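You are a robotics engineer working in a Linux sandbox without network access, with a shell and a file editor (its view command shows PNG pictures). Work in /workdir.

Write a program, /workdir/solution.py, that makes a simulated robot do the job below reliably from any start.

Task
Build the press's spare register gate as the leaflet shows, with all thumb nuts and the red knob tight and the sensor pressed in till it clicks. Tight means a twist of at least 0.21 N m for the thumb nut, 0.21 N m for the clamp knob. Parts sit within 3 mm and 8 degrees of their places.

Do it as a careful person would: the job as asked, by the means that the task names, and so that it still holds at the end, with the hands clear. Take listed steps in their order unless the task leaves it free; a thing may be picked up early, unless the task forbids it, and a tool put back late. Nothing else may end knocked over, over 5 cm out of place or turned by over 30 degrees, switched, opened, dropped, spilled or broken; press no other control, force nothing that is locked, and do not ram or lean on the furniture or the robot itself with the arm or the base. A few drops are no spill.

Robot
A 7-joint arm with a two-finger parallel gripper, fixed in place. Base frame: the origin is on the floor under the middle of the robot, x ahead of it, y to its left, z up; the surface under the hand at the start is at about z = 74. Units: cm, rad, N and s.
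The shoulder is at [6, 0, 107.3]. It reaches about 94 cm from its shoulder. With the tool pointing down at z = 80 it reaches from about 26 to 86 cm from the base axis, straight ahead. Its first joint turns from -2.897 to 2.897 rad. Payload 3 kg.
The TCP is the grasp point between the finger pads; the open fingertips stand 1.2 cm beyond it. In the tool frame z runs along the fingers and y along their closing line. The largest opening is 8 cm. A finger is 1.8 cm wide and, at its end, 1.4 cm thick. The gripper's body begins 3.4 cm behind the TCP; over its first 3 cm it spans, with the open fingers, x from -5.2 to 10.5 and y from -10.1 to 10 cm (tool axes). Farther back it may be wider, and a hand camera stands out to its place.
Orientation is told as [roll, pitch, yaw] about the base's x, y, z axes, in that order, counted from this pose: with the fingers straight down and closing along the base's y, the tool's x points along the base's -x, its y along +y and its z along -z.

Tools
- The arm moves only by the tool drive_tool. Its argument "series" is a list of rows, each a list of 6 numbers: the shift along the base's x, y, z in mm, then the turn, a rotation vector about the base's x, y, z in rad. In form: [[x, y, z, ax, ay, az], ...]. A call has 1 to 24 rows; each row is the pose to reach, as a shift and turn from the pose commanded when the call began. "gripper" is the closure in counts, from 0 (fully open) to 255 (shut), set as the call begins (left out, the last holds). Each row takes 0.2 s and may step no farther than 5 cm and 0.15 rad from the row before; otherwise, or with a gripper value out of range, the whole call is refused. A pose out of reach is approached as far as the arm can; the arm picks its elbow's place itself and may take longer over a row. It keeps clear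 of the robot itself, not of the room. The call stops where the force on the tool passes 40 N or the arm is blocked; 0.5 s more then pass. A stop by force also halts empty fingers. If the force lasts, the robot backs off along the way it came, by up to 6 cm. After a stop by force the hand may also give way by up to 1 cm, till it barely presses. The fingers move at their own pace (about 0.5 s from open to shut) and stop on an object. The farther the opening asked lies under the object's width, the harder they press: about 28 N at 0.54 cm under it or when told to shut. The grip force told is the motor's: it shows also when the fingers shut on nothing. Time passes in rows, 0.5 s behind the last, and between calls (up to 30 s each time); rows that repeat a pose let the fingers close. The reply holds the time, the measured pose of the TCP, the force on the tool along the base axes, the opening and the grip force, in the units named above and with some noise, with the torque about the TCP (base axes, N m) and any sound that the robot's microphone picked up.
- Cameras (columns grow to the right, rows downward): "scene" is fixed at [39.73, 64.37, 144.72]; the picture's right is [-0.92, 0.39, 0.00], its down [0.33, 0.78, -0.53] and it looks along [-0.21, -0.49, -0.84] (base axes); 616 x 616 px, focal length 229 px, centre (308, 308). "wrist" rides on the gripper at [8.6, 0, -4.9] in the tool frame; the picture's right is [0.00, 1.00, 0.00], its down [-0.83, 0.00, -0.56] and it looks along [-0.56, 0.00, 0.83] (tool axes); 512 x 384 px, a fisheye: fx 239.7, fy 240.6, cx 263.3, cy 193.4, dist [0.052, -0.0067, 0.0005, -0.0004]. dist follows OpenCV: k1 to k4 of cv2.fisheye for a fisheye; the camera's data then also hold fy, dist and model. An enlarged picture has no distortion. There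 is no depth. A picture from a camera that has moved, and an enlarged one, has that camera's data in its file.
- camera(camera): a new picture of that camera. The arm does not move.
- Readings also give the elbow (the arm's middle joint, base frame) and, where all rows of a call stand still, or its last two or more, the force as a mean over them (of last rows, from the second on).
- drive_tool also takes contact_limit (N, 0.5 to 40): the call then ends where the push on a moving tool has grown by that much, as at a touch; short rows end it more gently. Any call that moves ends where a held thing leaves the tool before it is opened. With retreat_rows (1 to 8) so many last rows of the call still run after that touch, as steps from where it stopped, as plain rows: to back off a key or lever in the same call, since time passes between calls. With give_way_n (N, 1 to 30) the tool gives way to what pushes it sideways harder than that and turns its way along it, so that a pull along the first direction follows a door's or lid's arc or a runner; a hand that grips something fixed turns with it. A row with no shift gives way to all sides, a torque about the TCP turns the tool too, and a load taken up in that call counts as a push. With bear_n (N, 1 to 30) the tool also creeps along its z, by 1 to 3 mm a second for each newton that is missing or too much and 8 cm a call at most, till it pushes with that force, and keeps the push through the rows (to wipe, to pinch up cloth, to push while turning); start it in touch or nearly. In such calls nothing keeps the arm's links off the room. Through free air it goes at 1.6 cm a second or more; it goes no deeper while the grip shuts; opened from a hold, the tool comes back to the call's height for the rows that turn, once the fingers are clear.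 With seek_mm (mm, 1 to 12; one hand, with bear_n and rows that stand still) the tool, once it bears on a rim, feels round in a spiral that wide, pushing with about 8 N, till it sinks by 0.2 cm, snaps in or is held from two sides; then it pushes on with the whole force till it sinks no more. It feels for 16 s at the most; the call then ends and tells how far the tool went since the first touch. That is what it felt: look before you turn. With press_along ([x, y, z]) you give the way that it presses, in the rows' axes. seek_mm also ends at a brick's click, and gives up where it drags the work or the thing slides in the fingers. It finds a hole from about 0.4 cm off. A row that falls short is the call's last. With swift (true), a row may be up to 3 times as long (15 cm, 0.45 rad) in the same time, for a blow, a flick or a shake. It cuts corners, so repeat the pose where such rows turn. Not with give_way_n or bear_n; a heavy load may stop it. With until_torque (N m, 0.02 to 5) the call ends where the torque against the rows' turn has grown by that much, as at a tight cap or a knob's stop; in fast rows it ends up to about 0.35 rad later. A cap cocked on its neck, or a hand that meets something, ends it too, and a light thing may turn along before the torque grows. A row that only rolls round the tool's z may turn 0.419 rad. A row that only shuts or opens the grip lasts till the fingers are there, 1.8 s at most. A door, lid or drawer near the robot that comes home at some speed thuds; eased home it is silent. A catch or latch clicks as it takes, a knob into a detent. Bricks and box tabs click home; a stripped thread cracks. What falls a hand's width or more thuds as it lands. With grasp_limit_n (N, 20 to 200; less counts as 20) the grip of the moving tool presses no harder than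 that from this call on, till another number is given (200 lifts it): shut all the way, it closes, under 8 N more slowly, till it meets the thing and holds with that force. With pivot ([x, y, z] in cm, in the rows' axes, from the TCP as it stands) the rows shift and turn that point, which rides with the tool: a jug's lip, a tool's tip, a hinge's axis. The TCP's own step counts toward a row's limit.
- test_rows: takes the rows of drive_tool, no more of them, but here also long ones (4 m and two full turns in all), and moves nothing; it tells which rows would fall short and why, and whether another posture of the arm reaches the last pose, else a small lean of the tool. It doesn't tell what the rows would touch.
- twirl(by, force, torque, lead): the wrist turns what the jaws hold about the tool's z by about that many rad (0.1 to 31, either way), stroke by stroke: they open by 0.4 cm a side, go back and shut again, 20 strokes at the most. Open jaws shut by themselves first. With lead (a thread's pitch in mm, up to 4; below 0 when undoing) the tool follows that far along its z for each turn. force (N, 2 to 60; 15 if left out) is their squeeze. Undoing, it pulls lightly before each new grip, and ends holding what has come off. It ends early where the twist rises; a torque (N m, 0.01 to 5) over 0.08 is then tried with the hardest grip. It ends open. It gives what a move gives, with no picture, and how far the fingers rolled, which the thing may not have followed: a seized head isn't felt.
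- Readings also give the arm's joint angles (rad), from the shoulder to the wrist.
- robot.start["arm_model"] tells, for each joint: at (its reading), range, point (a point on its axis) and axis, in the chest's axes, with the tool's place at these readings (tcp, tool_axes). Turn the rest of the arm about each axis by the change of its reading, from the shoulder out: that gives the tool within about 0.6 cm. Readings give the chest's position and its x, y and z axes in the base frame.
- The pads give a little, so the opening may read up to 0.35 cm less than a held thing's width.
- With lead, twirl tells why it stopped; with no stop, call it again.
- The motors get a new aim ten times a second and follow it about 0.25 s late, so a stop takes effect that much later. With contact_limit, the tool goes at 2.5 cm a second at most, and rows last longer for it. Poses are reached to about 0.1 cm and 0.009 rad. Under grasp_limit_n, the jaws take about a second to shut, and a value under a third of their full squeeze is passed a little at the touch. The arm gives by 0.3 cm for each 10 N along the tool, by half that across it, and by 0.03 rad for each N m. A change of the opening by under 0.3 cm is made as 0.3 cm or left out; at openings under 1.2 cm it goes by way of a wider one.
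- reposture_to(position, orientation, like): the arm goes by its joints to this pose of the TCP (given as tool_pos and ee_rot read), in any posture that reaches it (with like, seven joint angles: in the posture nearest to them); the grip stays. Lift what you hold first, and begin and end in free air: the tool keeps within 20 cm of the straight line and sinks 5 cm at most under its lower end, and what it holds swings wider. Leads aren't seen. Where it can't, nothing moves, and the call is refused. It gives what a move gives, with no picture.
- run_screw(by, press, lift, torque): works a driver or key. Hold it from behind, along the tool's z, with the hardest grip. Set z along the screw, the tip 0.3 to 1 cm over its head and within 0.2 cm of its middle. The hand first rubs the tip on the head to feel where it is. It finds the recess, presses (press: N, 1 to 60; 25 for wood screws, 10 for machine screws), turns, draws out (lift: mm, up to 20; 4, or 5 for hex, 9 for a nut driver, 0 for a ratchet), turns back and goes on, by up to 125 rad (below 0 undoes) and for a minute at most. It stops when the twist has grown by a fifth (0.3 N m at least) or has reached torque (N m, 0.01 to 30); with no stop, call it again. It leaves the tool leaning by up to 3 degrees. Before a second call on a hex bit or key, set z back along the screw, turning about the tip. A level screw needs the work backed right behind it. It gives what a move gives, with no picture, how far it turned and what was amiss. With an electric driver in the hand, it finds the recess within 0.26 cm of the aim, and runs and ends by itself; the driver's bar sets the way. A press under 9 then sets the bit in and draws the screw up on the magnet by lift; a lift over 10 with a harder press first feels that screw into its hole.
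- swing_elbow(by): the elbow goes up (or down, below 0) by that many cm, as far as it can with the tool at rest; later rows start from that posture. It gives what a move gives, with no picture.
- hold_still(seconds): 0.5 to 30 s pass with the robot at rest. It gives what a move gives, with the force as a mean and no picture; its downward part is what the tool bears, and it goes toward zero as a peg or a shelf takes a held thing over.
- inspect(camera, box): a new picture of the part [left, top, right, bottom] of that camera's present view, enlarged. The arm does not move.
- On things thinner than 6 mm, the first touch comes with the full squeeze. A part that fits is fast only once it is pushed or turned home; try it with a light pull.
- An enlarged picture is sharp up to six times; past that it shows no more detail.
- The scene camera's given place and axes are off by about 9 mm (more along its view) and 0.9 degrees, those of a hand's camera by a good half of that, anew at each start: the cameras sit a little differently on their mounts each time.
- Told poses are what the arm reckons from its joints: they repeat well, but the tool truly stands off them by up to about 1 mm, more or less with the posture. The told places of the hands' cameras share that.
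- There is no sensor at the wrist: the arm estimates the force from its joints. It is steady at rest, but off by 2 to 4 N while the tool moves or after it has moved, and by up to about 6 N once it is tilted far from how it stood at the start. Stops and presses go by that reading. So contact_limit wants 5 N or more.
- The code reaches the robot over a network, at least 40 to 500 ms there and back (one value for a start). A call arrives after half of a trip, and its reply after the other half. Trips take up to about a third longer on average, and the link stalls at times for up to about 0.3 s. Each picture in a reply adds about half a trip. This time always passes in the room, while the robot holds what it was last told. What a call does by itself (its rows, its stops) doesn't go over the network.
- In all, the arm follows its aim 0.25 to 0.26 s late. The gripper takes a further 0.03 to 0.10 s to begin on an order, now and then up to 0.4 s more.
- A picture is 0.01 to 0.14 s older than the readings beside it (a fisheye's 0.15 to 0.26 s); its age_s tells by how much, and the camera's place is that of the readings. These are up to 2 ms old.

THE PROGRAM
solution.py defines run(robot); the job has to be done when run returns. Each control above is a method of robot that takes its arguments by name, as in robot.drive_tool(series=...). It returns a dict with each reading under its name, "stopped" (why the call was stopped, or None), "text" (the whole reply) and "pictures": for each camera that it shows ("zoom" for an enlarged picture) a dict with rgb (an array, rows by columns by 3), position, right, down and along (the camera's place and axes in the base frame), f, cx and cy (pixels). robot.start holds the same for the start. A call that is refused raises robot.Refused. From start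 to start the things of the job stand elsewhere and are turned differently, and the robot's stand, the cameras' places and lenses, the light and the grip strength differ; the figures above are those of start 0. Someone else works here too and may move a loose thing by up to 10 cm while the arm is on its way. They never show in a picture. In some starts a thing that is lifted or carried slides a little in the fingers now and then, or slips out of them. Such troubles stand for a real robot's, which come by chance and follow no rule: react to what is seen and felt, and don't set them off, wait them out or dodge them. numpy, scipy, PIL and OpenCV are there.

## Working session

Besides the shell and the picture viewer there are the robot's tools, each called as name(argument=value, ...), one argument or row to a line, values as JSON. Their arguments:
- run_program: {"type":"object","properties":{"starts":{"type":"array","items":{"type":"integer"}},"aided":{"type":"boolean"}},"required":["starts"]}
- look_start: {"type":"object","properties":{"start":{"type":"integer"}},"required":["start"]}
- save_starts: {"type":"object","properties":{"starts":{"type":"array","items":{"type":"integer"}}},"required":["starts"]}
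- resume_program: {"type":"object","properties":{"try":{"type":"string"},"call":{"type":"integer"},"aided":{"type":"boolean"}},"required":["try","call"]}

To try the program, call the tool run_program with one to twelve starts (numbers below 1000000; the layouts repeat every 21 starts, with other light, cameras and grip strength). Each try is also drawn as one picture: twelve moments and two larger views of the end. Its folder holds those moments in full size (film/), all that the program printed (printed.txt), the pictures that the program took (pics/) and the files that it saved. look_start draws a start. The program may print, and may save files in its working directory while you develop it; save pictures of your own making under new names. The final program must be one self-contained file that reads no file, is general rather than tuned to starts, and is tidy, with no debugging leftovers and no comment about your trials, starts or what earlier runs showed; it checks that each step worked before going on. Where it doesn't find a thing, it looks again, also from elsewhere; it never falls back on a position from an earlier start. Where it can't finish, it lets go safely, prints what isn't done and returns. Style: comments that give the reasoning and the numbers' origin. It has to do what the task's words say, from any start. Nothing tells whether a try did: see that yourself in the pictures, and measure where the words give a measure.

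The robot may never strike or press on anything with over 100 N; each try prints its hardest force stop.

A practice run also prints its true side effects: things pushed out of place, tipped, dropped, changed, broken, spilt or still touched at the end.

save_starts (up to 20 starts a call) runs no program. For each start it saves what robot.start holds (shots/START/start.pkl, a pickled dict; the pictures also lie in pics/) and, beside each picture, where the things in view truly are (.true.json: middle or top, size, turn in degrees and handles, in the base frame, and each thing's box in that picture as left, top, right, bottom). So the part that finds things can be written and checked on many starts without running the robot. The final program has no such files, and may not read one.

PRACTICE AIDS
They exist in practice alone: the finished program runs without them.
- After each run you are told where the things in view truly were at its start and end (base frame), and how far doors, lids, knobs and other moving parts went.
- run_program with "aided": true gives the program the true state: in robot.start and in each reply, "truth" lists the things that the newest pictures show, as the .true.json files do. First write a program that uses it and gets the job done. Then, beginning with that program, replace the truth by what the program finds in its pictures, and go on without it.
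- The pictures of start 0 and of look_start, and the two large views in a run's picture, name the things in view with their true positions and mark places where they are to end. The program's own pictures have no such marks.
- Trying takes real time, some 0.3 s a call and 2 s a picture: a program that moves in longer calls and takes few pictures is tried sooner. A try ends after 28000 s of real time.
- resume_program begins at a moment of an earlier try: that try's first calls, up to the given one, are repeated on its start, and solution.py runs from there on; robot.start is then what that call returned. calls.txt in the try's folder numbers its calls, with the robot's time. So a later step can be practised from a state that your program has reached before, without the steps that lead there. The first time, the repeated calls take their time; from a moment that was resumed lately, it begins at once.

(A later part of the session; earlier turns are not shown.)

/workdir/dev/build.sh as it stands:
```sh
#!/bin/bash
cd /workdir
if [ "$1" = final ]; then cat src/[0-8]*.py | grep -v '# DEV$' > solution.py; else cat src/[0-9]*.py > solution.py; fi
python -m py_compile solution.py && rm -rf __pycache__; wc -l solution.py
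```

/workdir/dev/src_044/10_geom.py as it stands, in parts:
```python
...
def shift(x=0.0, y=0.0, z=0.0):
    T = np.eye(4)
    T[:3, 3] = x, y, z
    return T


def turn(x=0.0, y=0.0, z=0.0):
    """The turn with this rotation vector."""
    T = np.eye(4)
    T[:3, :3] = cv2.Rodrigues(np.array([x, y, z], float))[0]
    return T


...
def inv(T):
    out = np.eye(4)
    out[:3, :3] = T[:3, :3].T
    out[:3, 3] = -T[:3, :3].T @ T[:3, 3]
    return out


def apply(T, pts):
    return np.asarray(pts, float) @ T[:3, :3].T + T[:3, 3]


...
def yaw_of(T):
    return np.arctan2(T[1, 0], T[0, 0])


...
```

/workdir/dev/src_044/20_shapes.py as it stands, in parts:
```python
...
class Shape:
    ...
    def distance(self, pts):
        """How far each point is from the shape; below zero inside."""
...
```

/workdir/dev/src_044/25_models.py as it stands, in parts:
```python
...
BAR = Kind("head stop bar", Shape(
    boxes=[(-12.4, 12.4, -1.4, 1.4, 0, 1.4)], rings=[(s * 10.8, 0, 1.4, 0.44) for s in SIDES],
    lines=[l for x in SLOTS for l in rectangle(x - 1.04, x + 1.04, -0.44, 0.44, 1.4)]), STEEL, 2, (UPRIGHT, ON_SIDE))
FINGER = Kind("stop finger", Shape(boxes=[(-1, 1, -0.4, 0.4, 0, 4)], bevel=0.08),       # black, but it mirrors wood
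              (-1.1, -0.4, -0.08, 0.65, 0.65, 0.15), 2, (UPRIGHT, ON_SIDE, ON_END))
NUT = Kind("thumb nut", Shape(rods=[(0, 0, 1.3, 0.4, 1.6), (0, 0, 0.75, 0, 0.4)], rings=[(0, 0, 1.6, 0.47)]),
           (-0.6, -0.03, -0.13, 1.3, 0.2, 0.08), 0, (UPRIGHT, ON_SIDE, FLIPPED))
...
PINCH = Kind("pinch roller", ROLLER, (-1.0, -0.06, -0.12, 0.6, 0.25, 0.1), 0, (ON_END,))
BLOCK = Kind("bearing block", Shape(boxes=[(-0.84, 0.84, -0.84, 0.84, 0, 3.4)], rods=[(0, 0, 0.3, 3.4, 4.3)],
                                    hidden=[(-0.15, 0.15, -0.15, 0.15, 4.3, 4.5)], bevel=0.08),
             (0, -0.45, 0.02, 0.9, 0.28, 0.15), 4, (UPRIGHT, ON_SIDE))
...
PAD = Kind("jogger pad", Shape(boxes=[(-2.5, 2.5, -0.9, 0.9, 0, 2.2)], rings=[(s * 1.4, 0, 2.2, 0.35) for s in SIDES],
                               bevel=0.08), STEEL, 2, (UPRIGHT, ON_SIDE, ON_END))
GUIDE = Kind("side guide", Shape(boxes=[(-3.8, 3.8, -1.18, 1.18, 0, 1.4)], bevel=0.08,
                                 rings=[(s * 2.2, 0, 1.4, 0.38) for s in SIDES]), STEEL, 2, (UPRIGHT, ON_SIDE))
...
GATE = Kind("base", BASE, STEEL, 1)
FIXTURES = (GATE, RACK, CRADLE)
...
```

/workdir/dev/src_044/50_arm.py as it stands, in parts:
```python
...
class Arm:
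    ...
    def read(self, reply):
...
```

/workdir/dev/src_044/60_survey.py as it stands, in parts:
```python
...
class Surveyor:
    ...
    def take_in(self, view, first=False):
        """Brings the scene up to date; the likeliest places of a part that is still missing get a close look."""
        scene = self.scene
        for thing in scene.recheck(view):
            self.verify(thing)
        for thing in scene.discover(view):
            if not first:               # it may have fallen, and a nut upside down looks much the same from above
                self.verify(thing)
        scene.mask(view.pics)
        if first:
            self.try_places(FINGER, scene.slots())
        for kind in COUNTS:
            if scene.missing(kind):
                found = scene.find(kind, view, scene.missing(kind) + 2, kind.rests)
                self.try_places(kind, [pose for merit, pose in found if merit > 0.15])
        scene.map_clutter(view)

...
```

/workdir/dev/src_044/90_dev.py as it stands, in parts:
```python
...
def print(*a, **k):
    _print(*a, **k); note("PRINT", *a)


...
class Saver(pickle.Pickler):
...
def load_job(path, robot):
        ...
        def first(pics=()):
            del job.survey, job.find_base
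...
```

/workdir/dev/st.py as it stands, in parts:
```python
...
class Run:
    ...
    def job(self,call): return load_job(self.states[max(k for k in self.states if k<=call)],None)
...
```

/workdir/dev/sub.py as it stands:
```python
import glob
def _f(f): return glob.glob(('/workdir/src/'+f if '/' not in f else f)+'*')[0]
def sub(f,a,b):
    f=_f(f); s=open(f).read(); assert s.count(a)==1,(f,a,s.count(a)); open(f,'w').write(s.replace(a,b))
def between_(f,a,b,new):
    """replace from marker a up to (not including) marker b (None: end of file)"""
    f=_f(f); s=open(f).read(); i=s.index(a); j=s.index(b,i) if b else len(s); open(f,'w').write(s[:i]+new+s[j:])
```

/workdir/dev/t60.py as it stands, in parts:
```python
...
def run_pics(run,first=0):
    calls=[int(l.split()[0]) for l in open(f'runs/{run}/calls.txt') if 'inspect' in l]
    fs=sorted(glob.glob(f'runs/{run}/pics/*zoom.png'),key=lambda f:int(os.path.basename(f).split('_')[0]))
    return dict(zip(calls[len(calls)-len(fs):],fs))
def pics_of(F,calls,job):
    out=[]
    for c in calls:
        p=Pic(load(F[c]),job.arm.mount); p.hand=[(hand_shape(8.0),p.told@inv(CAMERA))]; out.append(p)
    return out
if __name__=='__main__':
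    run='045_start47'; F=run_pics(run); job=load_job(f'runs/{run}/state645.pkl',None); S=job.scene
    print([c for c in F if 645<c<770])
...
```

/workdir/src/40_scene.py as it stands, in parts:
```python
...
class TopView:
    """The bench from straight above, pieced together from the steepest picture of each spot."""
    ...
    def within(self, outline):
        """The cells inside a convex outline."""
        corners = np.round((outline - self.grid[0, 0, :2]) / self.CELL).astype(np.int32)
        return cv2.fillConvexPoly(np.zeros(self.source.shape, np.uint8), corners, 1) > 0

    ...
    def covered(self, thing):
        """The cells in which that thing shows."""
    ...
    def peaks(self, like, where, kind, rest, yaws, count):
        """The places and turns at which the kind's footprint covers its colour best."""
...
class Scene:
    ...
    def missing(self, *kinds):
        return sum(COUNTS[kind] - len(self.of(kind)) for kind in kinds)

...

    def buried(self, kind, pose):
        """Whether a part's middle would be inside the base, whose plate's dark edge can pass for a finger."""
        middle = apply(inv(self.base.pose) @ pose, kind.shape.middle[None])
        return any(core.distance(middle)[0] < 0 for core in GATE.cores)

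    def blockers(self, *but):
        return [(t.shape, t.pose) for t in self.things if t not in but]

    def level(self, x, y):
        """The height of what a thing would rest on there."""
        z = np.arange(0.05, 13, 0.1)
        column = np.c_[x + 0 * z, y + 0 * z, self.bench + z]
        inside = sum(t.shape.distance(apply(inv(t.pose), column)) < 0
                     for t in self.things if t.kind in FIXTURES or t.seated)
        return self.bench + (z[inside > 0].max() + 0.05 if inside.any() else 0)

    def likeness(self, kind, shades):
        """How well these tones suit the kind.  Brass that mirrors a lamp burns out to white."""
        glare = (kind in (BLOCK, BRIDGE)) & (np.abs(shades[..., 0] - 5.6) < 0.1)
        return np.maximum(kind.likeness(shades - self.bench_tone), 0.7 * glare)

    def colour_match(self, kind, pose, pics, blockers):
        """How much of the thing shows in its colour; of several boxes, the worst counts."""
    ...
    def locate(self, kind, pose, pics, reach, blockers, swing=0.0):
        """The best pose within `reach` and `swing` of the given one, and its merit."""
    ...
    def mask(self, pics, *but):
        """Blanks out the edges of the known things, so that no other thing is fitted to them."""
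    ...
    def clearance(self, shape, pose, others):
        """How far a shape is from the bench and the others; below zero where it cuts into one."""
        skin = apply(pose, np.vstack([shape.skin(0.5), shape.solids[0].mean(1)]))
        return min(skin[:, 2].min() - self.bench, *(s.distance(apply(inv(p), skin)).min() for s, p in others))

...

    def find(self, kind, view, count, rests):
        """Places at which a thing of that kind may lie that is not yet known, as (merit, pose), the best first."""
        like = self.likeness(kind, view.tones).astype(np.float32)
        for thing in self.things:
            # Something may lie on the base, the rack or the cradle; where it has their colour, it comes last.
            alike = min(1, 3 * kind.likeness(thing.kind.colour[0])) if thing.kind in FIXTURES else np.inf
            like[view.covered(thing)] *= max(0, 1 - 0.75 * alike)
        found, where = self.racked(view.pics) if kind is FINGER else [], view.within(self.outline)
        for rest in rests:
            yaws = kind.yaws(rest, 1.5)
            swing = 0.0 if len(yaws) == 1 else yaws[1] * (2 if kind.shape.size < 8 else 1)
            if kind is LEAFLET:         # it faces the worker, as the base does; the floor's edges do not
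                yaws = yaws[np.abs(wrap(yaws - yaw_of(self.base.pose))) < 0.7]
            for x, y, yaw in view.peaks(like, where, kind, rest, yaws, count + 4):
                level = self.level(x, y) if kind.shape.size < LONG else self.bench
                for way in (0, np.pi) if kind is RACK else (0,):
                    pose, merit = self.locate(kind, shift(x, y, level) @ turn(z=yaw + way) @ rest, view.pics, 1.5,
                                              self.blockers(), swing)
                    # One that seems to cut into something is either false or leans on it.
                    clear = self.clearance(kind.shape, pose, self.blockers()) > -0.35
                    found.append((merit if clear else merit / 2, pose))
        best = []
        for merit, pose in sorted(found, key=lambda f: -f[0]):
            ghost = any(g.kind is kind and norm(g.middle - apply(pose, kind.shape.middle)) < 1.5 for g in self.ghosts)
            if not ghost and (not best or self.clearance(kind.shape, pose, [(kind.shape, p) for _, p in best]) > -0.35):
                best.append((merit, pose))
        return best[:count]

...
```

View /workdir/view/a.png

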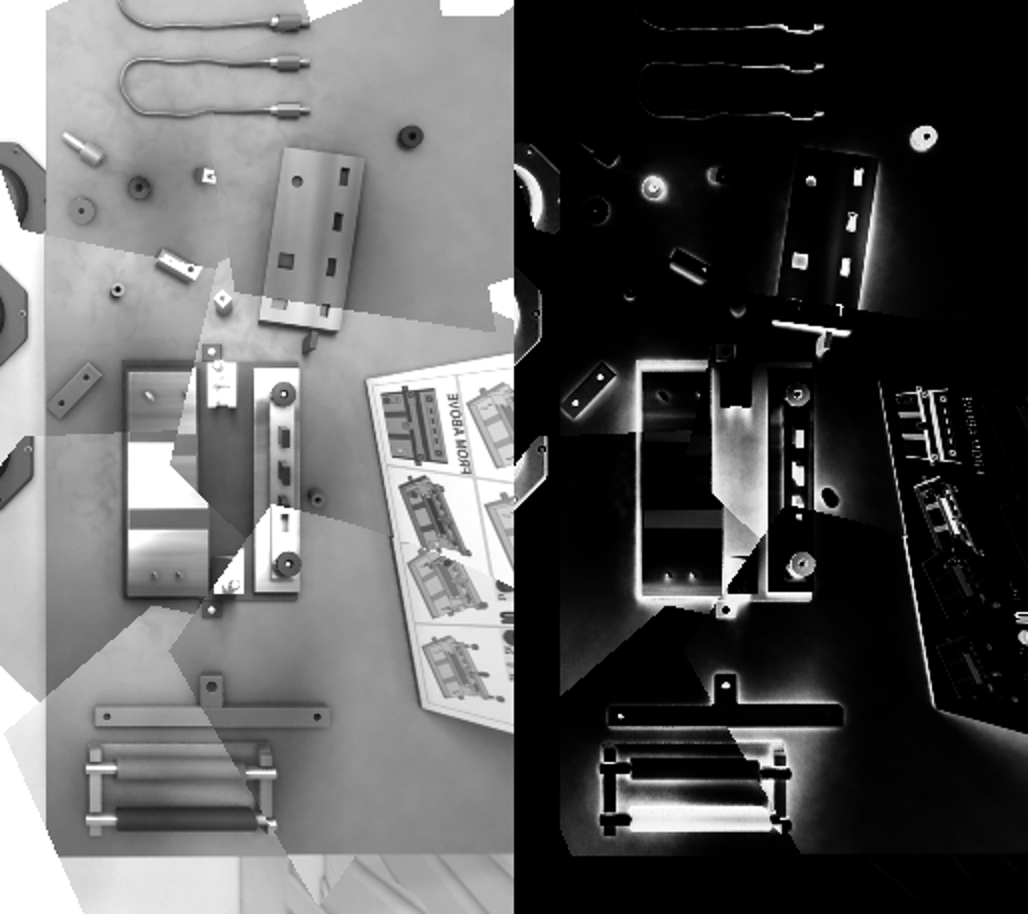

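```bash
cd /workdir && cat > dev/t61.py <<'EOF'
exec(open('/workdir/dev/t60.py').read().split("if __name__")[0])
run='045_start47'; F=run_pics(run); job=load_job(f'runs/{run}/state645.pkl',None); S=job.scene; S.ghosts=[]
true=np.array([72.8,8.0,76.0]); B=inv(S.base.pose)
def views():
    c=apply(S.base.pose,[(x,y,0) for x in (-28,36) for y in (-60,54)])[:,:2]
    yield 'survey',TopView(pics_of(F,[c for c in F if 669<=c<=683],job),c.min(0),c.max(0),S.bench+1)
    for name,calls,spot in (('round',(329,331,333),(6.7,2)),('r0-8',(743,745,747),(0,-8)),('r14-8',(817,819,821),(14,-8))):
        p=apply(S.base.pose,(*spot,0))
        yield name,TopView(pics_of(F,calls,job),p[:2]-16,p[:2]+16,S.bench+1)
if __name__=='__main__':
  for name,V in views():
    S.mask(V.pics)
    like=S.likeness(FINGER,V.tones).astype(np.float32)
    for thing in S.things:
        alike = min(1, 3 * FINGER.likeness(thing.kind.colour[0])) if thing.kind in FIXTURES else np.inf
        like[V.covered(thing)] *= max(0, 1 - 0.75 * alike)
    print(name)
    for r,rest in enumerate(FINGER.rests):
        yaws=FINGER.yaws(rest,1.5)
        for k,(x,y,yaw) in enumerate(V.peaks(like,V.within(S.outline),FINGER,rest,yaws,25)):
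            if np.hypot(x-true[0],y-true[1])<3:
                P,m=S.locate(FINGER,shift(x,y,S.level(x,y))@turn(z=yaw)@rest,V.pics,1.5,S.blockers(),2*yaws[1])
                print('  rest',r,'rank',k,np.round([x-true[0],y-true[1],yaw],2),'level',round(S.level(x,y)-S.bench,2),'->',(apply(P,FINGER.shape.middle)-true).round(2),round(yaw_of(P),2),round(m,2),round(S.clearance(FINGER.shape,P,S.blockers()),2))
    T=shift(72.8,8.0,S.bench)@turn(z=np.radians(97))
    P,m=S.locate(FINGER,T,V.pics,0.5,S.blockers(),0.1); print('  truth',(apply(P,FINGER.shape.middle)-true).round(2),round(m,2),round(S.colour_match(FINGER,P,V.pics,S.blockers()),2))
    print('  ',[(round(m,2),apply(B@P,FINGER.shape.middle).round(1).tolist()) for m,P in S.find(FINGER,V,3,FINGER.rests)])
EOF
python dev/t61.py
```

```text
survey
  rest 0 rank 1 [ 2.26 -1.55  0.  ] level 0.0 -> [ 1.52 -0.85 -0.06] 0.12 0.15 -0.0
  rest 0 rank 5 [-0.99 -2.05  0.  ] level 0.0 -> [ 0.44 -0.8  -0.06] -0.25 0.27 -0.0
  rest 0 rank 20 [-0.24  0.2   1.57] level 0.0 -> [-0.16 -0.1  -0.07] 1.74 0.82 -0.0
  rest 2 rank 8 [-0.74 -2.05  0.  ] level 0.0 -> [-2.14 -2.02 -1.07] 2.22 0.21 -0.36
  rest 2 rank 11 [ 1.26 -1.8   0.  ] level 1.8 -> [ 0.62 -1.05  0.74] 0.44 0.2 0.39
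  truth [-0.18 -0.09 -0.07] 0.77 0.66
   [(np.float64(0.69), [13.2, -32.7, 2.6]), (np.float64(0.61), [14.7, -37.8, 2.6]), (np.float64(0.61), [-12.6, 5.6, 1.0])]
round
  truth [-0.17 -0.11 -0.08] 0.8 0.67
   [(np.float64(0.29), [5.3, 14.4, 1.6]), (np.float64(0.16), [2.2, 13.9, 2.6]), (np.float64(0.13), [4.2, 9.2, 1.0])]
r0-8
  truth [-0.16 -0.09 -0.08] 0.76 0.61
   [(np.float64(0.19), [-1.5, 9.2, 2.6]), (np.float64(0.16), [1.7, -9.9, 2.6]), (np.float64(0.13), [4.1, -4.5, 1.0])]
r14-8
  rest 0 rank 4 [ 0.6  -1.76  0.  ] level 0.0 -> [ 0.55 -1.25 -0.07] 0.14 0.19 -0.0
  rest 0 rank 12 [-0.4   0.24  1.57] level 0.0 -> [-0.16 -0.04 -0.08] 1.71 0.9 -0.02
  rest 1 rank 20 [ 0.1  -0.51  0.31] level 0.0 -> [ 0.12  0.04 -1.66] -0.17 0.09 -0.26
  rest 2 rank 15 [-0.4  -2.01  0.  ] level 1.8 -> [-2.38 -1.67  0.74] 1.93 0.19 0.21
  rest 2 rank 21 [ 1.85 -1.76  0.  ] level 1.8 -> [ 1.51 -1.45  0.73] -1.55 0.12 0.0
  truth [-0.16 -0.04 -0.08] 0.9 0.62
   [(np.float64(0.29), [-1.5, 3.6, 1.6]), (np.float64(0.19), [11.0, -18.2, 2.0]), (np.float64(0.19), [8.8, 6.6, 2.0])]
```

```bash
cd /workdir && python - <<'EOF'
exec(open('dev/sub.py').read())
sub('40','''    def find(self, kind, view, count, rests):
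        """Places at which a thing of that kind may lie that is not yet known, as (merit, pose), the best first."""
''','''    def find(self, kind, view, count, rests, spare=4):
        """Places at which a thing of that kind may lie that is not yet known, as (merit, pose), the best first.

        For each rest, `spare` more patches of its colour are tried than places are asked for.
        """
''')
sub('40','yaws, count + 4):','yaws, count + spare):')
EOF
dev/build.sh; cat > dev/t62.py <<'EOF'
exec(open('/workdir/dev/t61.py').read().split("\nif __name__")[0])
for name,V in views():
    S.mask(V.pics)
    for spare in (4,20,40):
        t0=time.time(); f=S.find(FINGER,V,3,FINGER.rests,spare)
        print(name,spare,f'{time.time()-t0:.1f}s',[(round(float(m),2),apply(B@P,FINGER.shape.middle).round(1).tolist()) for m,P in f])
EOF
python dev/t62.py
```

```text
2383 solution.py
survey 4 2.5s [(0.69, [13.2, -32.7, 2.6]), (0.61, [14.7, -37.8, 2.6]), (0.61, [-12.6, 5.6, 1.0])]
survey 20 6.3s [(0.82, [10.2, -17.1, 2.0]), (0.72, [-12.6, -7.3, 1.0]), (0.69, [13.2, -32.7, 2.6])]
survey 40 11.2s [(0.82, [10.2, -17.1, 2.0]), (0.72, [-12.6, -2.9, 1.0]), (0.72, [-12.6, -7.3, 1.0])]
round 4 2.7s [(0.29, [5.3, 14.4, 1.6]), (0.16, [2.2, 13.9, 2.6]), (0.13, [4.2, 9.2, 1.0])]
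round 20 6.9s [(0.29, [5.3, 14.4, 1.6]), (0.22, [7.3, 14.1, 0.4]), (0.21, [3.3, 6.7, 1.6])]
round 40 13.0s [(0.29, [5.3, 14.4, 1.6]), (0.22, [7.3, 14.1, 0.4]), (0.22, [9.2, 10.3, 2.0])]
r0-8 4 2.9s [(0.19, [-1.5, 9.2, 2.6]), (0.16, [1.7, -9.9, 2.6]), (0.13, [4.1, -4.5, 1.0])]
r0-8 20 7.4s [(0.26, [-2.0, -12.0, 2.6]), (0.23, [-2.9, 3.7, 2.6]), (0.22, [-3.1, 4.6, 1.6])]
r0-8 40 13.5s [(0.4, [-1.7, -10.7, 1.6]), (0.23, [-2.9, 3.7, 2.6]), (0.22, [-3.1, 4.6, 1.6])]
r14-8 4 2.8s [(0.29, [-1.5, 3.6, 1.6]), (0.19, [11.0, -18.2, 2.0]), (0.19, [8.8, 6.6, 2.0])]
r14-8 20 8.3s [(0.9, [10.3, -17.0, 2.0]), (0.29, [-1.2, 8.7, 2.6]), (0.29, [-1.5, 3.6, 1.6])]
r14-8 40 15.0s [(0.9, [10.3, -17.0, 2.0]), (0.29, [-1.2, 8.7, 2.6]), (0.29, [6.3, -20.2, 0.4])]
```

```bash
cd /workdir && python - <<'EOF'
exec(open('dev/sub.py').read())
between_('40','    def buried(self','    def blockers(self','''    def buried(self, kind, pose):
        """Whether a part would be sunk into the base, whose plate's dark edge can pass for a finger.

        The middle of even the thinnest part is 0.4 cm from what it touches.
        """
        middle = apply(inv(self.base.pose) @ pose, kind.shape.middle[None])
        return any(core.distance(middle)[0] < 0.2 for core in GATE.cores)

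''')
sub('40','''                    clear = self.clearance(kind.shape, pose, self.blockers()) > -0.35
''','''                    clear = self.clearance(kind.shape, pose, self.blockers()) > -0.35 and not self.buried(kind, pose)
''')
sub('60','''            if scene.missing(kind):
                found = scene.find(kind, view, scene.missing(kind) + 2, kind.rests)
''','''            if scene.missing(kind):     # from above, a finger on end is only one of some dozens of dark specks
                found = scene.find(kind, view, scene.missing(kind) + 2, kind.rests, 40)
''')
EOF
dev/build.sh; cat > dev/t62.py <<'EOF'
exec(open('/workdir/dev/t61.py').read().split("\nif __name__")[0])
for name,V in views():
    S.mask(V.pics)
    for kind in (FINGER,BAR,NUT,BLOCK,PINCH,GUIDE,PAD) if name=='survey' else (FINGER,):
        t0=time.time(); f=S.find(kind,V,3,kind.rests,40)
        print(name,kind.name,f'{time.time()-t0:.1f}s',[(round(float(m),2),apply(B@P,kind.shape.middle).round(1).tolist()) for m,P in f])
EOF
python dev/t62.py
```

```text
2386 solution.py
survey stop finger 11.5s [(0.82, [10.2, -17.1, 2.0]), (0.69, [13.2, -32.7, 2.6]), (0.61, [14.7, -37.8, 2.6])]
survey head stop bar 12.8s [(0.44, [-12.3, 0.3, 1.4]), (0.14, [5.7, 1.7, 1.5]), (0.07, [-21.3, -22.1, 0.7])]
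survey thumb nut 7.4s [(0.35, [-1.9, -16.1, 0.8]), (0.24, [-12.6, 3.1, 1.3]), (0.23, [-12.6, -3.4, 1.3])]
survey bearing block 9.3s [(0.55, [-11.2, 6.9, 4.4]), (0.36, [-16.8, 33.3, 5.2]), (0.25, [-5.4, 2.8, 5.8])]
survey pinch roller 13.4s [(0.21, [-11.7, -5.9, 1.2]), (0.16, [-3.1, 13.5, 2.6]), (0.13, [3.8, -0.6, 2.6])]
survey side guide 7.5s [(0.31, [33.5, 48.6, 1.2]), (0.26, [-12.3, -0.2, 1.2]), (0.2, [8.7, 48.7, 1.2])]
survey jogger pad 12.5s [(0.29, [-1.6, -16.7, 2.5]), (0.29, [-10.8, 2.6, 4.5]), (0.23, [-10.8, -4.5, 4.5])]
round stop finger 13.7s [(0.29, [5.3, 14.4, 1.6]), (0.21, [3.3, 6.7, 1.6]), (0.21, [-2.8, 5.0, 2.6])]
r0-8 stop finger 14.3s [(0.26, [-2.0, -12.0, 2.6]), (0.23, [-2.9, 3.7, 2.6]), (0.22, [-3.1, 4.6, 1.6])]
r14-8 stop finger 14.3s [(0.9, [10.3, -17.0, 2.0]), (0.29, [-1.2, 8.7, 2.6]), (0.29, [6.3, -20.2, 0.4])]
```

resume_program(
  try="044_start47",
  call=308,
)

```text
start 47: the program ran to its end; ended at 1872 s after 569 calls; force stops 0; side effects: none; picture: runs/046_start47/film.png
truly, at the start (base frame, cm): drive roller middle [56.7, 60.2, 76.6], turned 0.0 degrees; pinch roller middle [56.7, 66.2, 76.6], turned 0.0 degrees; bridge bar middle [60.8, 52.5, 74.6], turned 0.0 degrees; head stop bar middle [58.6, 45.0, 74.7], turned -2.0 degrees; stop finger middle [74.8, 3.7, 76.6], turned -82.0 degrees; stop finger middle [75.6, -1.9, 76.6], turned -82.0 degrees; stop finger middle [76.3, -7.4, 76.6], turned -82.0 degrees; stop finger middle [77.1, -13.0, 76.6], turned -82.0 degrees; bearing block middle [59.8, -13.2, 76.2], turned -82.0 degrees; pinch spring middle [49.0, 1.3, 75.0], turned 34.0 degrees; bearing block middle [64.7, 25.6, 76.8], turned 27.0 degrees; pinch spring middle [73.8, 27.1, 75.0], turned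 53.0 degrees; side guide middle [43.6, 13.7, 74.7], turned -136.0 degrees; jogger pad middle [56.6, -1.8, 75.1], turned -60.0 degrees; clamp knob middle [44.6, -8.9, 74.8], turned 69.0 degrees; sheet sensor middle [44.7, -16.7, 75.1], turned 35.0 degrees
truly, at the end (base frame, cm): drive roller middle [62.5, 25.1, 76.4], turned 90.0 degrees; pinch roller middle [62.5, 25.0, 78.8], turned -90.0 degrees; bridge bar middle [60.4, 25.0, 85.5], turned -90.0 degrees; head stop bar middle [69.2, 25.0, 76.7], turned -90.0 degrees; stop finger middle [69.2, 18.9, 78.0], turned -90.0 degrees; stop finger middle [69.3, 22.9, 78.0], turned -90.0 degrees; stop finger middle [69.2, 30.9, 78.0], turned -90.0 degrees; stop finger middle [69.3, 26.9, 78.0], turned -90.0 degrees; bearing block middle [62.6, 14.1, 81.6], turned 0.0 degrees; pinch spring middle [62.4, 36.0, 83.8], turned -30.0 degrees; bearing block middle [62.4, 35.9, 81.6], turned 90.0 degrees; pinch spring middle [62.7, 14.0, 83.8], turned -52.0 degrees; side guide middle [54.4, 13.6, 78.3], turned 89.0 degrees; jogger pad middle [54.4, 36.4, 78.7], turned -90.0 degrees; clamp knob middle [52.2, 13.6, 79.8], turned 102.0 degrees; sheet sensor middle [58.6, 25.0, 85.9], turned 176.0 degrees
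stop finger 3: a move ended early (stopped in row 11: the held thing left the tool)
685 heard: thud
sheet sensor: a move ended early (stopped in row 15: the held thing left the tool)
738 heard: snap
The gate is built.
real 1227s, cpu 146s, 234 MB
```

```bash
cd /workdir; ls dev | tr '\n' ' '; echo; cat dev/ex.sh; grep -l -i "drop" dev/*.py; grep -h "thud" runs/0[34]*/printed.txt | wc -l; grep -c "thud\|left the tool\|slipped" runs/04[0-4]*/printed.txt | grep -v ':0'
```

```text
base0.json base1.json bases.py build.sh cal008.pkl dv.py e1.py e2.py e20.py e21.py e22.py e3.py e30.py e31.py e4.py e5.py e6.py edrop.py esettle.py estroke.py eunw.py everify.py ex.sh lg.sh lib0.py lint.py m.py mont.py opts.txt resume.txt src_024 src_028 src_030 src_035 src_042 src_044 st.py sub.py t1.py t10.py t11.py t12.py t13.py t14.py t15.py t16.py t17.py t18.py t19.py t2.py t20.py t21.py t22.py t23.py t24.py t25.py t26.py t27.py t28.py t29.py t3.py t30.py t31.py t32.py t33.py t34.py t35.py t36.py t37.py t38.py t39.py t4.py t40.py t5.py t50.py t51.py t6.py t60.py t61.py t62.py t7.py t8.py t9.py truths.py views008.pkl 
#!/bin/bash
cd /workdir; cat src/[0-9]*.py dev/$1.py > solution.py; python -m py_compile solution.py && rm -rf __pycache__
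dev/edrop.py
dev/t28.py
dev/t32.py
dev/t33.py
4
runs/043_start23/printed.txt:3
runs/043_start26/printed.txt:1
runs/043_start27/printed.txt:2
runs/043_start33/printed.txt:1
runs/044_start47/printed.txt:3
runs/044_start55/printed.txt:1
runs/044_start57/printed.txt:3
```

```bash
cd /workdir && cat dev/edrop.py; cat dev/opts.txt; grep -n "verify\|PRINT\|found" runs/046_start47/log.txt | cut -c1-190 | head -30; grep -l "DROP" runs/*/log.txt runs/*/printed.txt 2>/dev/null | tr '\n' ' '
```

```text
# ---- forced drops
ATTEMPTS = 5
class Job(Job):
    def tighten(self, seat): pass
    def review(self): return True
    def insert(self, seat):
        if seat.name not in self.dropped:
            self.dropped.add(seat.name)
            if self.rng.uniform() < 0.45:
                self.drop_next = True
        return super().insert(seat)
    drop_next = False
    def travel(self, goal):
        if self.drop_next and self.held is not None:
            self.drop_next = False
            arm = self.arm; rows = self.way(goal)
            d = np.cumsum([0] + [norm(b[:3, 3] - a[:3, 3]) for a, b in zip(rows, rows[1:])])
            k = int(np.searchsorted(d, d[-1] * min(self.rng.uniform(), self.rng.uniform() * 1.3))) + 1
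            arm.follow(rows[:k]); self.track()
            back = inv(self.scene.base.pose); at = apply(back, self.held.middle)
            arm.set_opening(self.width + 0.6); arm.set_opening(0)
            arm.robot.camera(camera="scene")
            ts = [t for t in STATE.get("truth") or [] if t["name"] == self.held.kind.name
                  and not any(o is not self.held and o.kind is self.held.kind and norm(o.middle - t["centre"]) < 1.2 for o in self.scene.things)]
            note("DROP", self.held.kind.name, "from", at.round(1), "to", [(apply(back, t["centre"]).round(1), t.get("tilt")) for t in ts])
            raise Trouble("dropped")
        return super().travel(goal)
    def build(self):
        self.dropped = set(); self.rng = np.random.default_rng(int(abs(self.arm.home[0, 3] * 1000 + np.sum(self.arm.robot.start["pictures"]["wrist"]["rgb"]))))
        if "arm_model" in self.arm.robot.start and self.scene is None:
            self.survey(self.find_base()); self.search()
        for seat in SEATS:
            if seat.name in self.done or (seat.on and seat.on not in self.built): continue
            checkpoint(self, seat.name)
            try: self.persist(seat)
            except Trouble as t:
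                print("FAIL", seat.name)
                if seat.kind in (BAR, DRIVE, PINCH, BRIDGE): return
                self.free_hand()
                left = self.scene.loose([seat.kind])
                if self.scene.missing(seat.kind): COUNTS[seat.kind] -= 1
                elif left and self.spot is not None: min(left, key=lambda t: norm(t.middle - self.spot)).seated = True
_Job = Job
_print0 = print
def print(*a, **k):
    (_print0 if str(a[0]).startswith(("FAIL", "Traceback", "real")) or "Error" in str(a[0]) else lambda *a: note("PRINT", *a))(*a)
dict(until_torque=0.7, contact_limit=15)
9:[318 646s] PRINT stop finger 3: a move ended early (stopped in row 11: the held thing left the tool)
12:[326 666s] verify stop finger [6.765 1.993 4.   ] [4.937 4.305 2.515] [-1.  0.  0.] 0.018 
14:[333 696s] found pinch spring [12.941  3.857  0.031] [-0. -0.  1.] 0.773
16:[340 716s] verify pinch spring [12.94   3.857  1.031] [12.929  3.869  1.05 ] [0. 0. 1.] 0.915 
18:[347 765s] verify stop finger [12.257  2.308  1.022] [12.243  2.314  1.012] [-1.     0.001 -0.   ] 0.88 
197:[685 1473s] PRINT 685 heard: thud
199:[685 1478s] PRINT sheet sensor: a move ended early (stopped in row 15: the held thing left the tool)
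200:[693 1496s] found sheet sensor [ -1.739 -25.632   1.105] [-1. -0. -0.] 0.701
202:[700 1516s] verify sheet sensor [ -3.351 -23.342   1.102] [ -3.388 -23.365   1.125] [-0.996  0.093 -0.   ] 0.779 
222:[738 1596s] PRINT 738 heard: snap
284:[877 1871s] PRINT The gate is built.
285:[877 1871s] PRINT real 1227s, cpu 146s, 234 MB
runs/030_start0/log.txt runs/030_start14/log.txt runs/030_start16/log.txt runs/030_start18/log.txt runs/030_start19/log.txt runs/030_start8/log.txt 
```

```bash
cd /workdir && sed -i 's/^ATTEMPTS = 5/ATTEMPTS = 8/' dev/edrop.py && dev/ex.sh edrop && tail -5 solution.py | cut -c1-100
```

```text
                elif left and self.spot is not None: min(left, key=lambda t: norm(t.middle - self.sp
_Job = Job
_print0 = print
def print(*a, **k):
    (_print0 if str(a[0]).startswith(("FAIL", "Traceback", "real")) or "Error" in str(a[0]) else lam
```

run_program(
  starts=[1,3,6,9,11,13],
  aided=true,
)

```text
start 1: the program ran to its end; ended at 5978 s after 1615 calls; force stops 0; side effects: none; picture: runs/047_start1/film.png
truly, at the start (base frame, cm): drive roller middle [-1.5, 72.9, 76.6], turned 41.0 degrees; pinch roller middle [-5.4, 77.4, 76.6], turned 41.0 degrees; bridge bar middle [8.1, 69.2, 74.6], turned 41.0 degrees; head stop bar middle [11.2, 60.3, 74.7], turned 45.0 degrees; stop finger middle [49.8, 38.6, 76.6], turned -47.0 degrees; stop finger middle [53.6, 34.6, 76.6], turned -47.0 degrees; stop finger middle [57.5, 30.5, 76.6], turned -47.0 degrees; stop finger middle [61.4, 26.4, 76.6], turned -47.0 degrees; bearing block middle [7.9, 37.5, 76.2], turned -42.0 degrees; pinch spring middle [49.1, 48.6, 75.0], turned 12.0 degrees; bearing block middle [43.8, 16.9, 76.2], turned -55.0 degrees; pinch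 spring middle [50.3, 22.5, 75.0], turned 70.0 degrees; side guide middle [30.3, 18.3, 74.7], turned 112.0 degrees; jogger pad middle [51.1, 14.2, 75.1], turned -27.0 degrees; clamp knob middle [46.2, 44.0, 74.8], turned -138.0 degrees; sheet sensor middle [36.8, 28.4, 75.1], turned -52.0 degrees
truly, at the end (base frame, cm): drive roller middle [26.6, 47.7, 76.4], turned 135.0 degrees; pinch roller middle [26.5, 47.8, 78.8], turned -45.0 degrees; bridge bar middle [15.6, 49.7, 79.7], turned 1.0 degrees; head stop bar middle [31.3, 52.5, 76.7], turned 135.0 degrees; stop finger middle [72.8, 19.2, 74.4], turned 158.0 degrees; stop finger middle [29.8, 53.8, 78.0], turned 135.0 degrees; stop finger middle [35.5, 48.3, 78.0], turned -45.0 degrees; stop finger middle [32.7, 51.1, 78.0], turned -44.0 degrees; bearing block middle [34.3, 40.0, 81.6], turned -45.0 degrees; pinch spring middle [34.3, 40.0, 83.8], turned 33.0 degrees; bearing block middle [18.9, 55.5, 81.6], turned -45.0 degrees; pinch spring middle [19.0, 55.4, 83.8], turned 26.0 degrees; side guide middle [30.3, 18.3, 74.7], turned 112.0 degrees; jogger pad middle [51.1, 14.2, 75.1], turned -27.0 degrees; clamp knob middle [63.6, 42.1, 74.8], turned -155.0 degrees; sheet sensor middle [36.8, 28.4, 75.1], turned -52.0 degrees
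FAIL stop finger 4
FAIL bridge bar
real 12274s, cpu 6478s, 314 MB

start 3: the program ran to its end; ended at 216 s after 80 calls; force stops 0; side effects: gate bar is still touched; picture: runs/047_start3/film.png
truly, at the start (base frame, cm): drive roller middle [16.0, 70.4, 76.6], turned 37.0 degrees; pinch roller middle [12.4, 75.2, 76.6], turned 37.0 degrees; bridge bar middle [10.3, 43.1, 74.6], turned -42.0 degrees; head stop bar middle [22.5, 64.7, 74.7], turned 41.0 degrees; stop finger middle [55.1, 39.4, 76.6], turned -44.0 degrees; stop finger middle [59.1, 35.5, 76.6], turned -44.0 degrees; stop finger middle [63.2, 31.6, 76.6], turned -44.0 degrees; stop finger middle [67.2, 27.8, 76.6], turned -44.0 degrees; bearing block middle [49.0, 20.1, 76.2], turned 152.0 degrees; pinch spring middle [44.7, 24.5, 75.0], turned 85.0 degrees; bearing block middle [68.2, 46.4, 76.2], turned -38.0 degrees; pinch spring middle [43.3, 28.2, 75.0], turned 117.0 degrees; side guide middle [39.1, 19.9, 74.7], turned 112.0 degrees; jogger pad middle [31.3, 24.2, 75.1], turned -12.0 degrees; clamp knob middle [59.2, 44.7, 74.8], turned -148.0 degrees; sheet sensor middle [56.6, 0.9, 75.1], turned -169.0 degrees
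truly, at the end (base frame, cm): drive roller middle [16.0, 70.4, 76.6], turned 37.0 degrees; pinch roller middle [12.4, 75.2, 76.6], turned 37.0 degrees; bridge bar middle [10.3, 43.1, 74.6], turned -42.0 degrees; head stop bar middle [76.0, 39.3, 81.7], turned 90.0 degrees; stop finger middle [55.1, 39.4, 76.6], turned -44.0 degrees; stop finger middle [59.1, 35.5, 76.6], turned -44.0 degrees; stop finger middle [63.2, 31.6, 76.6], turned -44.0 degrees; stop finger middle [67.2, 27.8, 76.6], turned -44.0 degrees; bearing block middle [49.0, 20.1, 76.2], turned 152.0 degrees; bearing block middle [68.2, 46.4, 76.2], turned -38.0 degrees; side guide middle [39.1, 19.9, 74.7], turned 112.0 degrees; jogger pad middle [31.3, 24.2, 75.1], turned -12.0 degrees; clamp knob middle [59.2, 44.7, 74.8], turned -148.0 degrees; sheet sensor middle [56.6, 0.9, 75.1], turned -169.0 degrees; thumb nut middle [71.0, 36.1, 74.8], turned -119.0 degrees; thumb nut middle [54.9, 19.4, 74.8], turned -144.0 degrees
^^^^^^^^^^^^^^^^^^^^^^^^^^^^^^^^^^^^^^
  File "solution.py", line 518, in fit
    pts, tans = visible_outline(pic, shape, now, blockers, max(4 / scale, shape.size / 150))
                ~~~~~~~~~~~~~~~^^^^^^^^^^^^^^^^^^^^^^^^^^^^^^^^^^^^^^^^^^^^^^^^^^^^^^^^^^^^^
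  File "solution.py", line 464, in visible_outline
    pts, tans = shape.outline(apply(inv(pose), pic.eye), step)
                ~~~~~~~~~~~~~^^^^^^^^^^^^^^^^^^^^^^^^^^^^^^^^^
  File "solution.py", line 151, in outline
    seen = ~self.hides(np.vstack(pts), eye)
                       ~~~~~~~~~^^^^^
    return _nx.concatenate(arrs, 0, dtype=dtype, casting=casting)
           ~~~~~~~~~~~~~~~^^^^^^^^^^^^^^^^^^^^^^^^^^^^^^^^^^^^^^^
ValueError: need at least one array to concatenate

^^^^^^^^^^^^^^^^^^^^^^^^^^^^^^^^^^^^^^
  File "solution.py", line 518, in fit
    pts, tans = visible_outline(pic, shape, now, blockers, max(4 / scale, shape.size / 150))
                ~~~~~~~~~~~~~~~^^^^^^^^^^^^^^^^^^^^^^^^^^^^^^^^^^^^^^^^^^^^^^^^^^^^^^^^^^^^^
  File "solution.py", line 464, in visible_outline
    pts, tans = shape.outline(apply(inv(pose), pic.eye), step)
                ~~~~~~~~~~~~~^^^^^^^^^^^^^^^^^^^^^^^^^^^^^^^^^
  File "solution.py", line 151, in outline
    seen = ~self.hides(np.vstack(pts), eye)
                       ~~~~~~~~~^^^^^
    return _nx.concatenate(arrs, 0, dtype=dtype, casting=casting)
           ~~~~~~~~~~~~~~~^^^^^^^^^^^^^^^^^^^^^^^^^^^^^^^^^^^^^^^
ValueError: need at least one array to concatenate

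real 325s, cpu 84s, 284 MB

start 6: the program ran to its end; ended at 8347 s after 2103 calls; force stops 0; side effects: gate rest is still touched; picture: runs/047_start6/film.png
truly, at the start (base frame, cm): drive roller middle [83.4, 4.2, 76.6], turned -38.0 degrees; pinch roller middle [87.0, 9.0, 76.6], turned -38.0 degrees; bridge bar middle [76.6, -2.3, 74.6], turned -45.0 degrees; head stop bar middle [69.1, -4.8, 74.7], turned -47.0 degrees; stop finger middle [46.6, -44.5, 76.6], turned -126.0 degrees; stop finger middle [43.3, -49.0, 76.6], turned -126.0 degrees; stop finger middle [40.0, -53.5, 76.6], turned -126.0 degrees; stop finger middle [36.7, -58.1, 76.6], turned -126.0 degrees; bearing block middle [23.3, -37.2, 76.2], turned -171.0 degrees; pinch spring middle [42.2, -11.4, 75.0], turned -172.0 degrees; bearing block middle [58.8, -40.3, 76.2], turned 39.0 degrees; pinch spring middle [29.5, -43.6, 75.0], turned -154.0 degrees; side guide middle [37.7, -23.8, 74.7], turned -47.0 degrees; jogger pad middle [15.7, -40.9, 75.1], turned 128.0 degrees; clamp knob middle [36.1, -35.7, 74.8], turned 117.0 degrees; sheet sensor middle [49.7, -61.4, 75.1], turned -53.0 degrees
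truly, at the end (base frame, cm): pinch roller middle [58.3, -23.0, 78.8], turned -135.0 degrees; bridge bar middle [76.7, -2.3, 74.6], turned -45.0 degrees; head stop bar middle [63.1, -27.7, 76.7], turned 45.0 degrees; stop finger middle [50.1, -9.5, 74.4], turned 45.0 degrees; stop finger middle [58.8, -31.8, 78.0], turned 45.0 degrees; stop finger middle [61.6, -29.1, 78.0], turned -135.0 degrees; stop finger middle [64.5, -26.3, 78.0], turned -135.0 degrees; bearing block middle [66.0, -15.2, 81.6], turned 135.0 degrees; pinch spring middle [42.2, -11.4, 75.0], turned -172.0 degrees; bearing block middle [53.6, -31.1, 75.4], turned -147.0 degrees; pinch spring middle [29.5, -43.6, 75.0], turned -154.0 degrees; side guide middle [37.7, -23.8, 74.7], turned -47.0 degrees; jogger pad middle [15.7, -40.9, 75.1], turned 128.0 degrees; clamp knob middle [36.1, -35.7, 74.8], turned 117.0 degrees; sheet sensor middle [49.7, -61.4, 75.1], turned -53.0 degrees; thumb nut middle [44.0, -31.7, 74.8], turned 94.0 degrees
FAIL stop finger 4
FAIL right block
real 13144s, cpu 6248s, 295 MB

start 9: the program ran to its end; ended at 7303 s after 1941 calls; force stops 2, the hardest at 41 N; side effects: gate jogger on the floor; picture: runs/047_start9/film.png
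truly, at the start (base frame, cm): drive roller middle [5.5, 71.3, 76.6], turned 37.0 degrees; pinch roller middle [1.9, 76.1, 76.6], turned 37.0 degrees; bridge bar middle [11.9, 65.4, 74.6], turned 45.0 degrees; head stop bar middle [20.4, 62.1, 74.7], turned 50.0 degrees; stop finger middle [52.6, 33.3, 76.6], turned -42.0 degrees; stop finger middle [56.8, 29.5, 76.6], turned -42.0 degrees; stop finger middle [61.0, 25.8, 76.6], turned -42.0 degrees; stop finger middle [65.2, 22.1, 76.6], turned -42.0 degrees; bearing block middle [29.0, 44.9, 76.8], turned -171.0 degrees; pinch spring middle [22.3, 26.6, 75.0], turned -4.0 degrees; bearing block middle [49.5, 8.3, 76.2], turned -163.0 degrees; pinch spring middle [40.8, 9.1, 75.0], turned 121.0 degrees; side guide middle [36.0, 25.6, 74.7], turned -30.0 degrees; jogger pad middle [42.3, 23.1, 75.1], turned 111.0 degrees; clamp knob middle [46.2, 50.5, 74.8], turned -12.0 degrees; sheet sensor middle [60.4, 38.8, 75.1], turned 133.0 degrees
truly, at the end (base frame, cm): drive roller middle [30.0, 44.3, 76.4], turned -45.0 degrees; pinch roller middle [30.1, 44.2, 78.8], turned 135.0 degrees; bridge bar middle [28.6, 42.9, 85.3], turned -45.0 degrees; head stop bar middle [34.8, 49.0, 76.7], turned 135.0 degrees; stop finger middle [76.6, 11.1, 74.4], turned 83.0 degrees; stop finger middle [33.5, 50.4, 78.0], turned -45.0 degrees; stop finger middle [36.3, 47.6, 78.0], turned -45.0 degrees; stop finger middle [39.1, 44.8, 78.0], turned -45.0 degrees; bearing block middle [22.4, 51.9, 81.6], turned -135.0 degrees; pinch spring middle [37.9, 36.5, 83.8], turned 86.0 degrees; bearing block middle [37.8, 36.5, 81.6], turned -135.0 degrees; pinch spring middle [22.5, 52.0, 83.8], turned 76.0 degrees; side guide middle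 [32.3, 30.4, 78.3], turned -45.0 degrees; clamp knob middle [30.8, 28.8, 80.4], turned 164.0 degrees; sheet sensor middle [27.3, 41.6, 85.5], turned -97.0 degrees; thumb nut middle [27.2, 56.6, 78.9], turned -104.0 degrees
FAIL stop finger 4
FAIL jogger pad
real 10618s, cpu 4059s, 312 MB

start 11: the program ran to its end; ended at 2242 s after 1048 calls; force stops 5, the hardest at 48 N; side effects: none; picture: runs/047_start11/film.png
truly, at the start (base frame, cm): drive roller middle [-1.6, 72.5, 76.6], turned 48.0 degrees; pinch roller middle [-6.1, 76.5, 76.6], turned 48.0 degrees; bridge bar middle [7.9, 70.5, 74.6], turned 45.0 degrees; head stop bar middle [10.4, 60.1, 74.7], turned -124.0 degrees; stop finger middle [53.9, 42.4, 76.6], turned -45.0 degrees; stop finger middle [57.8, 38.5, 76.6], turned -45.0 degrees; stop finger middle [61.8, 34.5, 76.6], turned -45.0 degrees; stop finger middle [65.8, 30.5, 76.6], turned -45.0 degrees; bearing block middle [50.4, 49.0, 76.2], turned 151.0 degrees; pinch spring middle [16.1, 38.5, 75.0], turned -11.0 degrees; bearing block middle [42.1, 54.0, 76.2], turned -54.0 degrees; pinch spring middle [68.3, 34.9, 75.0], turned 76.0 degrees; side guide middle [33.6, 26.6, 74.7], turned 63.0 degrees; jogger pad middle [48.7, 8.0, 75.1], turned 55.0 degrees; clamp knob middle [70.9, 40.9, 74.8], turned 106.0 degrees; sheet sensor middle [41.5, 31.6, 75.1], turned -138.0 degrees
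truly, at the end (base frame, cm): drive roller middle [30.1, 51.3, 76.4], turned -45.0 degrees; pinch roller middle [30.1, 51.2, 78.8], turned -45.0 degrees; bridge bar middle [28.7, 49.8, 85.3], turned -45.0 degrees; head stop bar middle [34.9, 56.0, 76.7], turned 135.0 degrees; stop finger middle [33.4, 57.4, 78.0], turned 135.0 degrees; stop finger middle [30.6, 60.1, 78.0], turned 135.0 degrees; stop finger middle [36.3, 54.6, 78.0], turned -45.0 degrees; stop finger middle [39.2, 51.7, 78.0], turned -44.0 degrees; bearing block middle [22.4, 58.9, 81.6], turned -135.0 degrees; pinch spring middle [22.3, 59.0, 83.8], turned -56.0 degrees; bearing block middle [37.8, 43.6, 81.6], turned -45.0 degrees; pinch spring middle [37.8, 43.6, 83.8], turned 157.0 degrees; side guide middle [32.4, 37.6, 78.3], turned -45.0 degrees; jogger pad middle [16.3, 53.6, 78.7], turned -45.0 degrees; clamp knob middle [30.8, 35.9, 80.4], turned 71.0 degrees; sheet sensor middle [27.4, 48.5, 85.5], turned -35.0 degrees
FAIL sheet sensor
real 2352s, cpu 428s, 287 MB

start 13: the program ran to its end; ended at 7709 s after 2355 calls; force stops 4, the hardest at 44 N; side effects: gate nut3 on the floor; gate guide on the floor; picture: runs/047_start13/film.png
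truly, at the start (base frame, cm): drive roller middle [56.2, 62.2, 76.6], turned -1.0 degrees; pinch roller middle [56.3, 68.2, 76.6], turned -1.0 degrees; bridge bar middle [48.0, 54.1, 74.6], turned -4.0 degrees; head stop bar middle [51.5, 45.3, 74.7], turned 5.0 degrees; stop finger middle [63.0, 1.0, 76.6], turned -91.0 degrees; stop finger middle [62.9, -4.6, 76.6], turned -91.0 degrees; stop finger middle [62.7, -10.2, 76.6], turned -91.0 degrees; stop finger middle [62.6, -15.8, 76.6], turned -91.0 degrees; bearing block middle [43.4, 6.8, 76.2], turned 50.0 degrees; pinch spring middle [50.0, 5.5, 75.0], turned -130.0 degrees; bearing block middle [49.0, -12.8, 76.2], turned -59.0 degrees; pinch spring middle [39.4, 3.0, 75.0], turned 17.0 degrees; side guide middle [34.6, 9.6, 74.7], turned 141.0 degrees; jogger pad middle [41.5, -12.7, 75.1], turned 115.0 degrees; clamp knob middle [69.2, -5.5, 74.8], turned 79.0 degrees; sheet sensor middle [63.0, 18.9, 75.1], turned -83.0 degrees
truly, at the end (base frame, cm): drive roller middle [52.5, 25.1, 76.4], turned -90.0 degrees; pinch roller middle [52.4, 25.1, 78.8], turned -90.0 degrees; bridge bar middle [47.6, 26.1, 83.2], turned 77.0 degrees; head stop bar middle [59.2, 24.9, 76.7], turned -90.0 degrees; stop finger middle [59.2, 23.0, 78.0], turned -89.0 degrees; stop finger middle [59.1, 26.9, 78.0], turned -90.0 degrees; stop finger middle [59.2, 30.9, 78.0], turned -89.0 degrees; stop finger middle [59.2, 19.0, 78.0], turned -89.0 degrees; bearing block middle [52.5, 14.1, 81.6], turned 90.0 degrees; pinch spring middle [52.5, 14.0, 83.8], turned 93.0 degrees; bearing block middle [52.5, 36.0, 81.6], turned -90.0 degrees; side guide middle [22.1, 21.0, 0.7], turned 167.0 degrees; jogger pad middle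 [44.4, 36.4, 78.7], turned 91.0 degrees; clamp knob middle [42.2, 13.6, 80.4], turned -103.0 degrees; sheet sensor middle [38.1, 49.0, 76.8], turned 88.0 degrees; thumb nut middle [59.2, 14.2, 78.9], turned 12.0 degrees
FAIL sheet sensor
FAIL side guide
real 9307s, cpu 2961s, 308 MB
```

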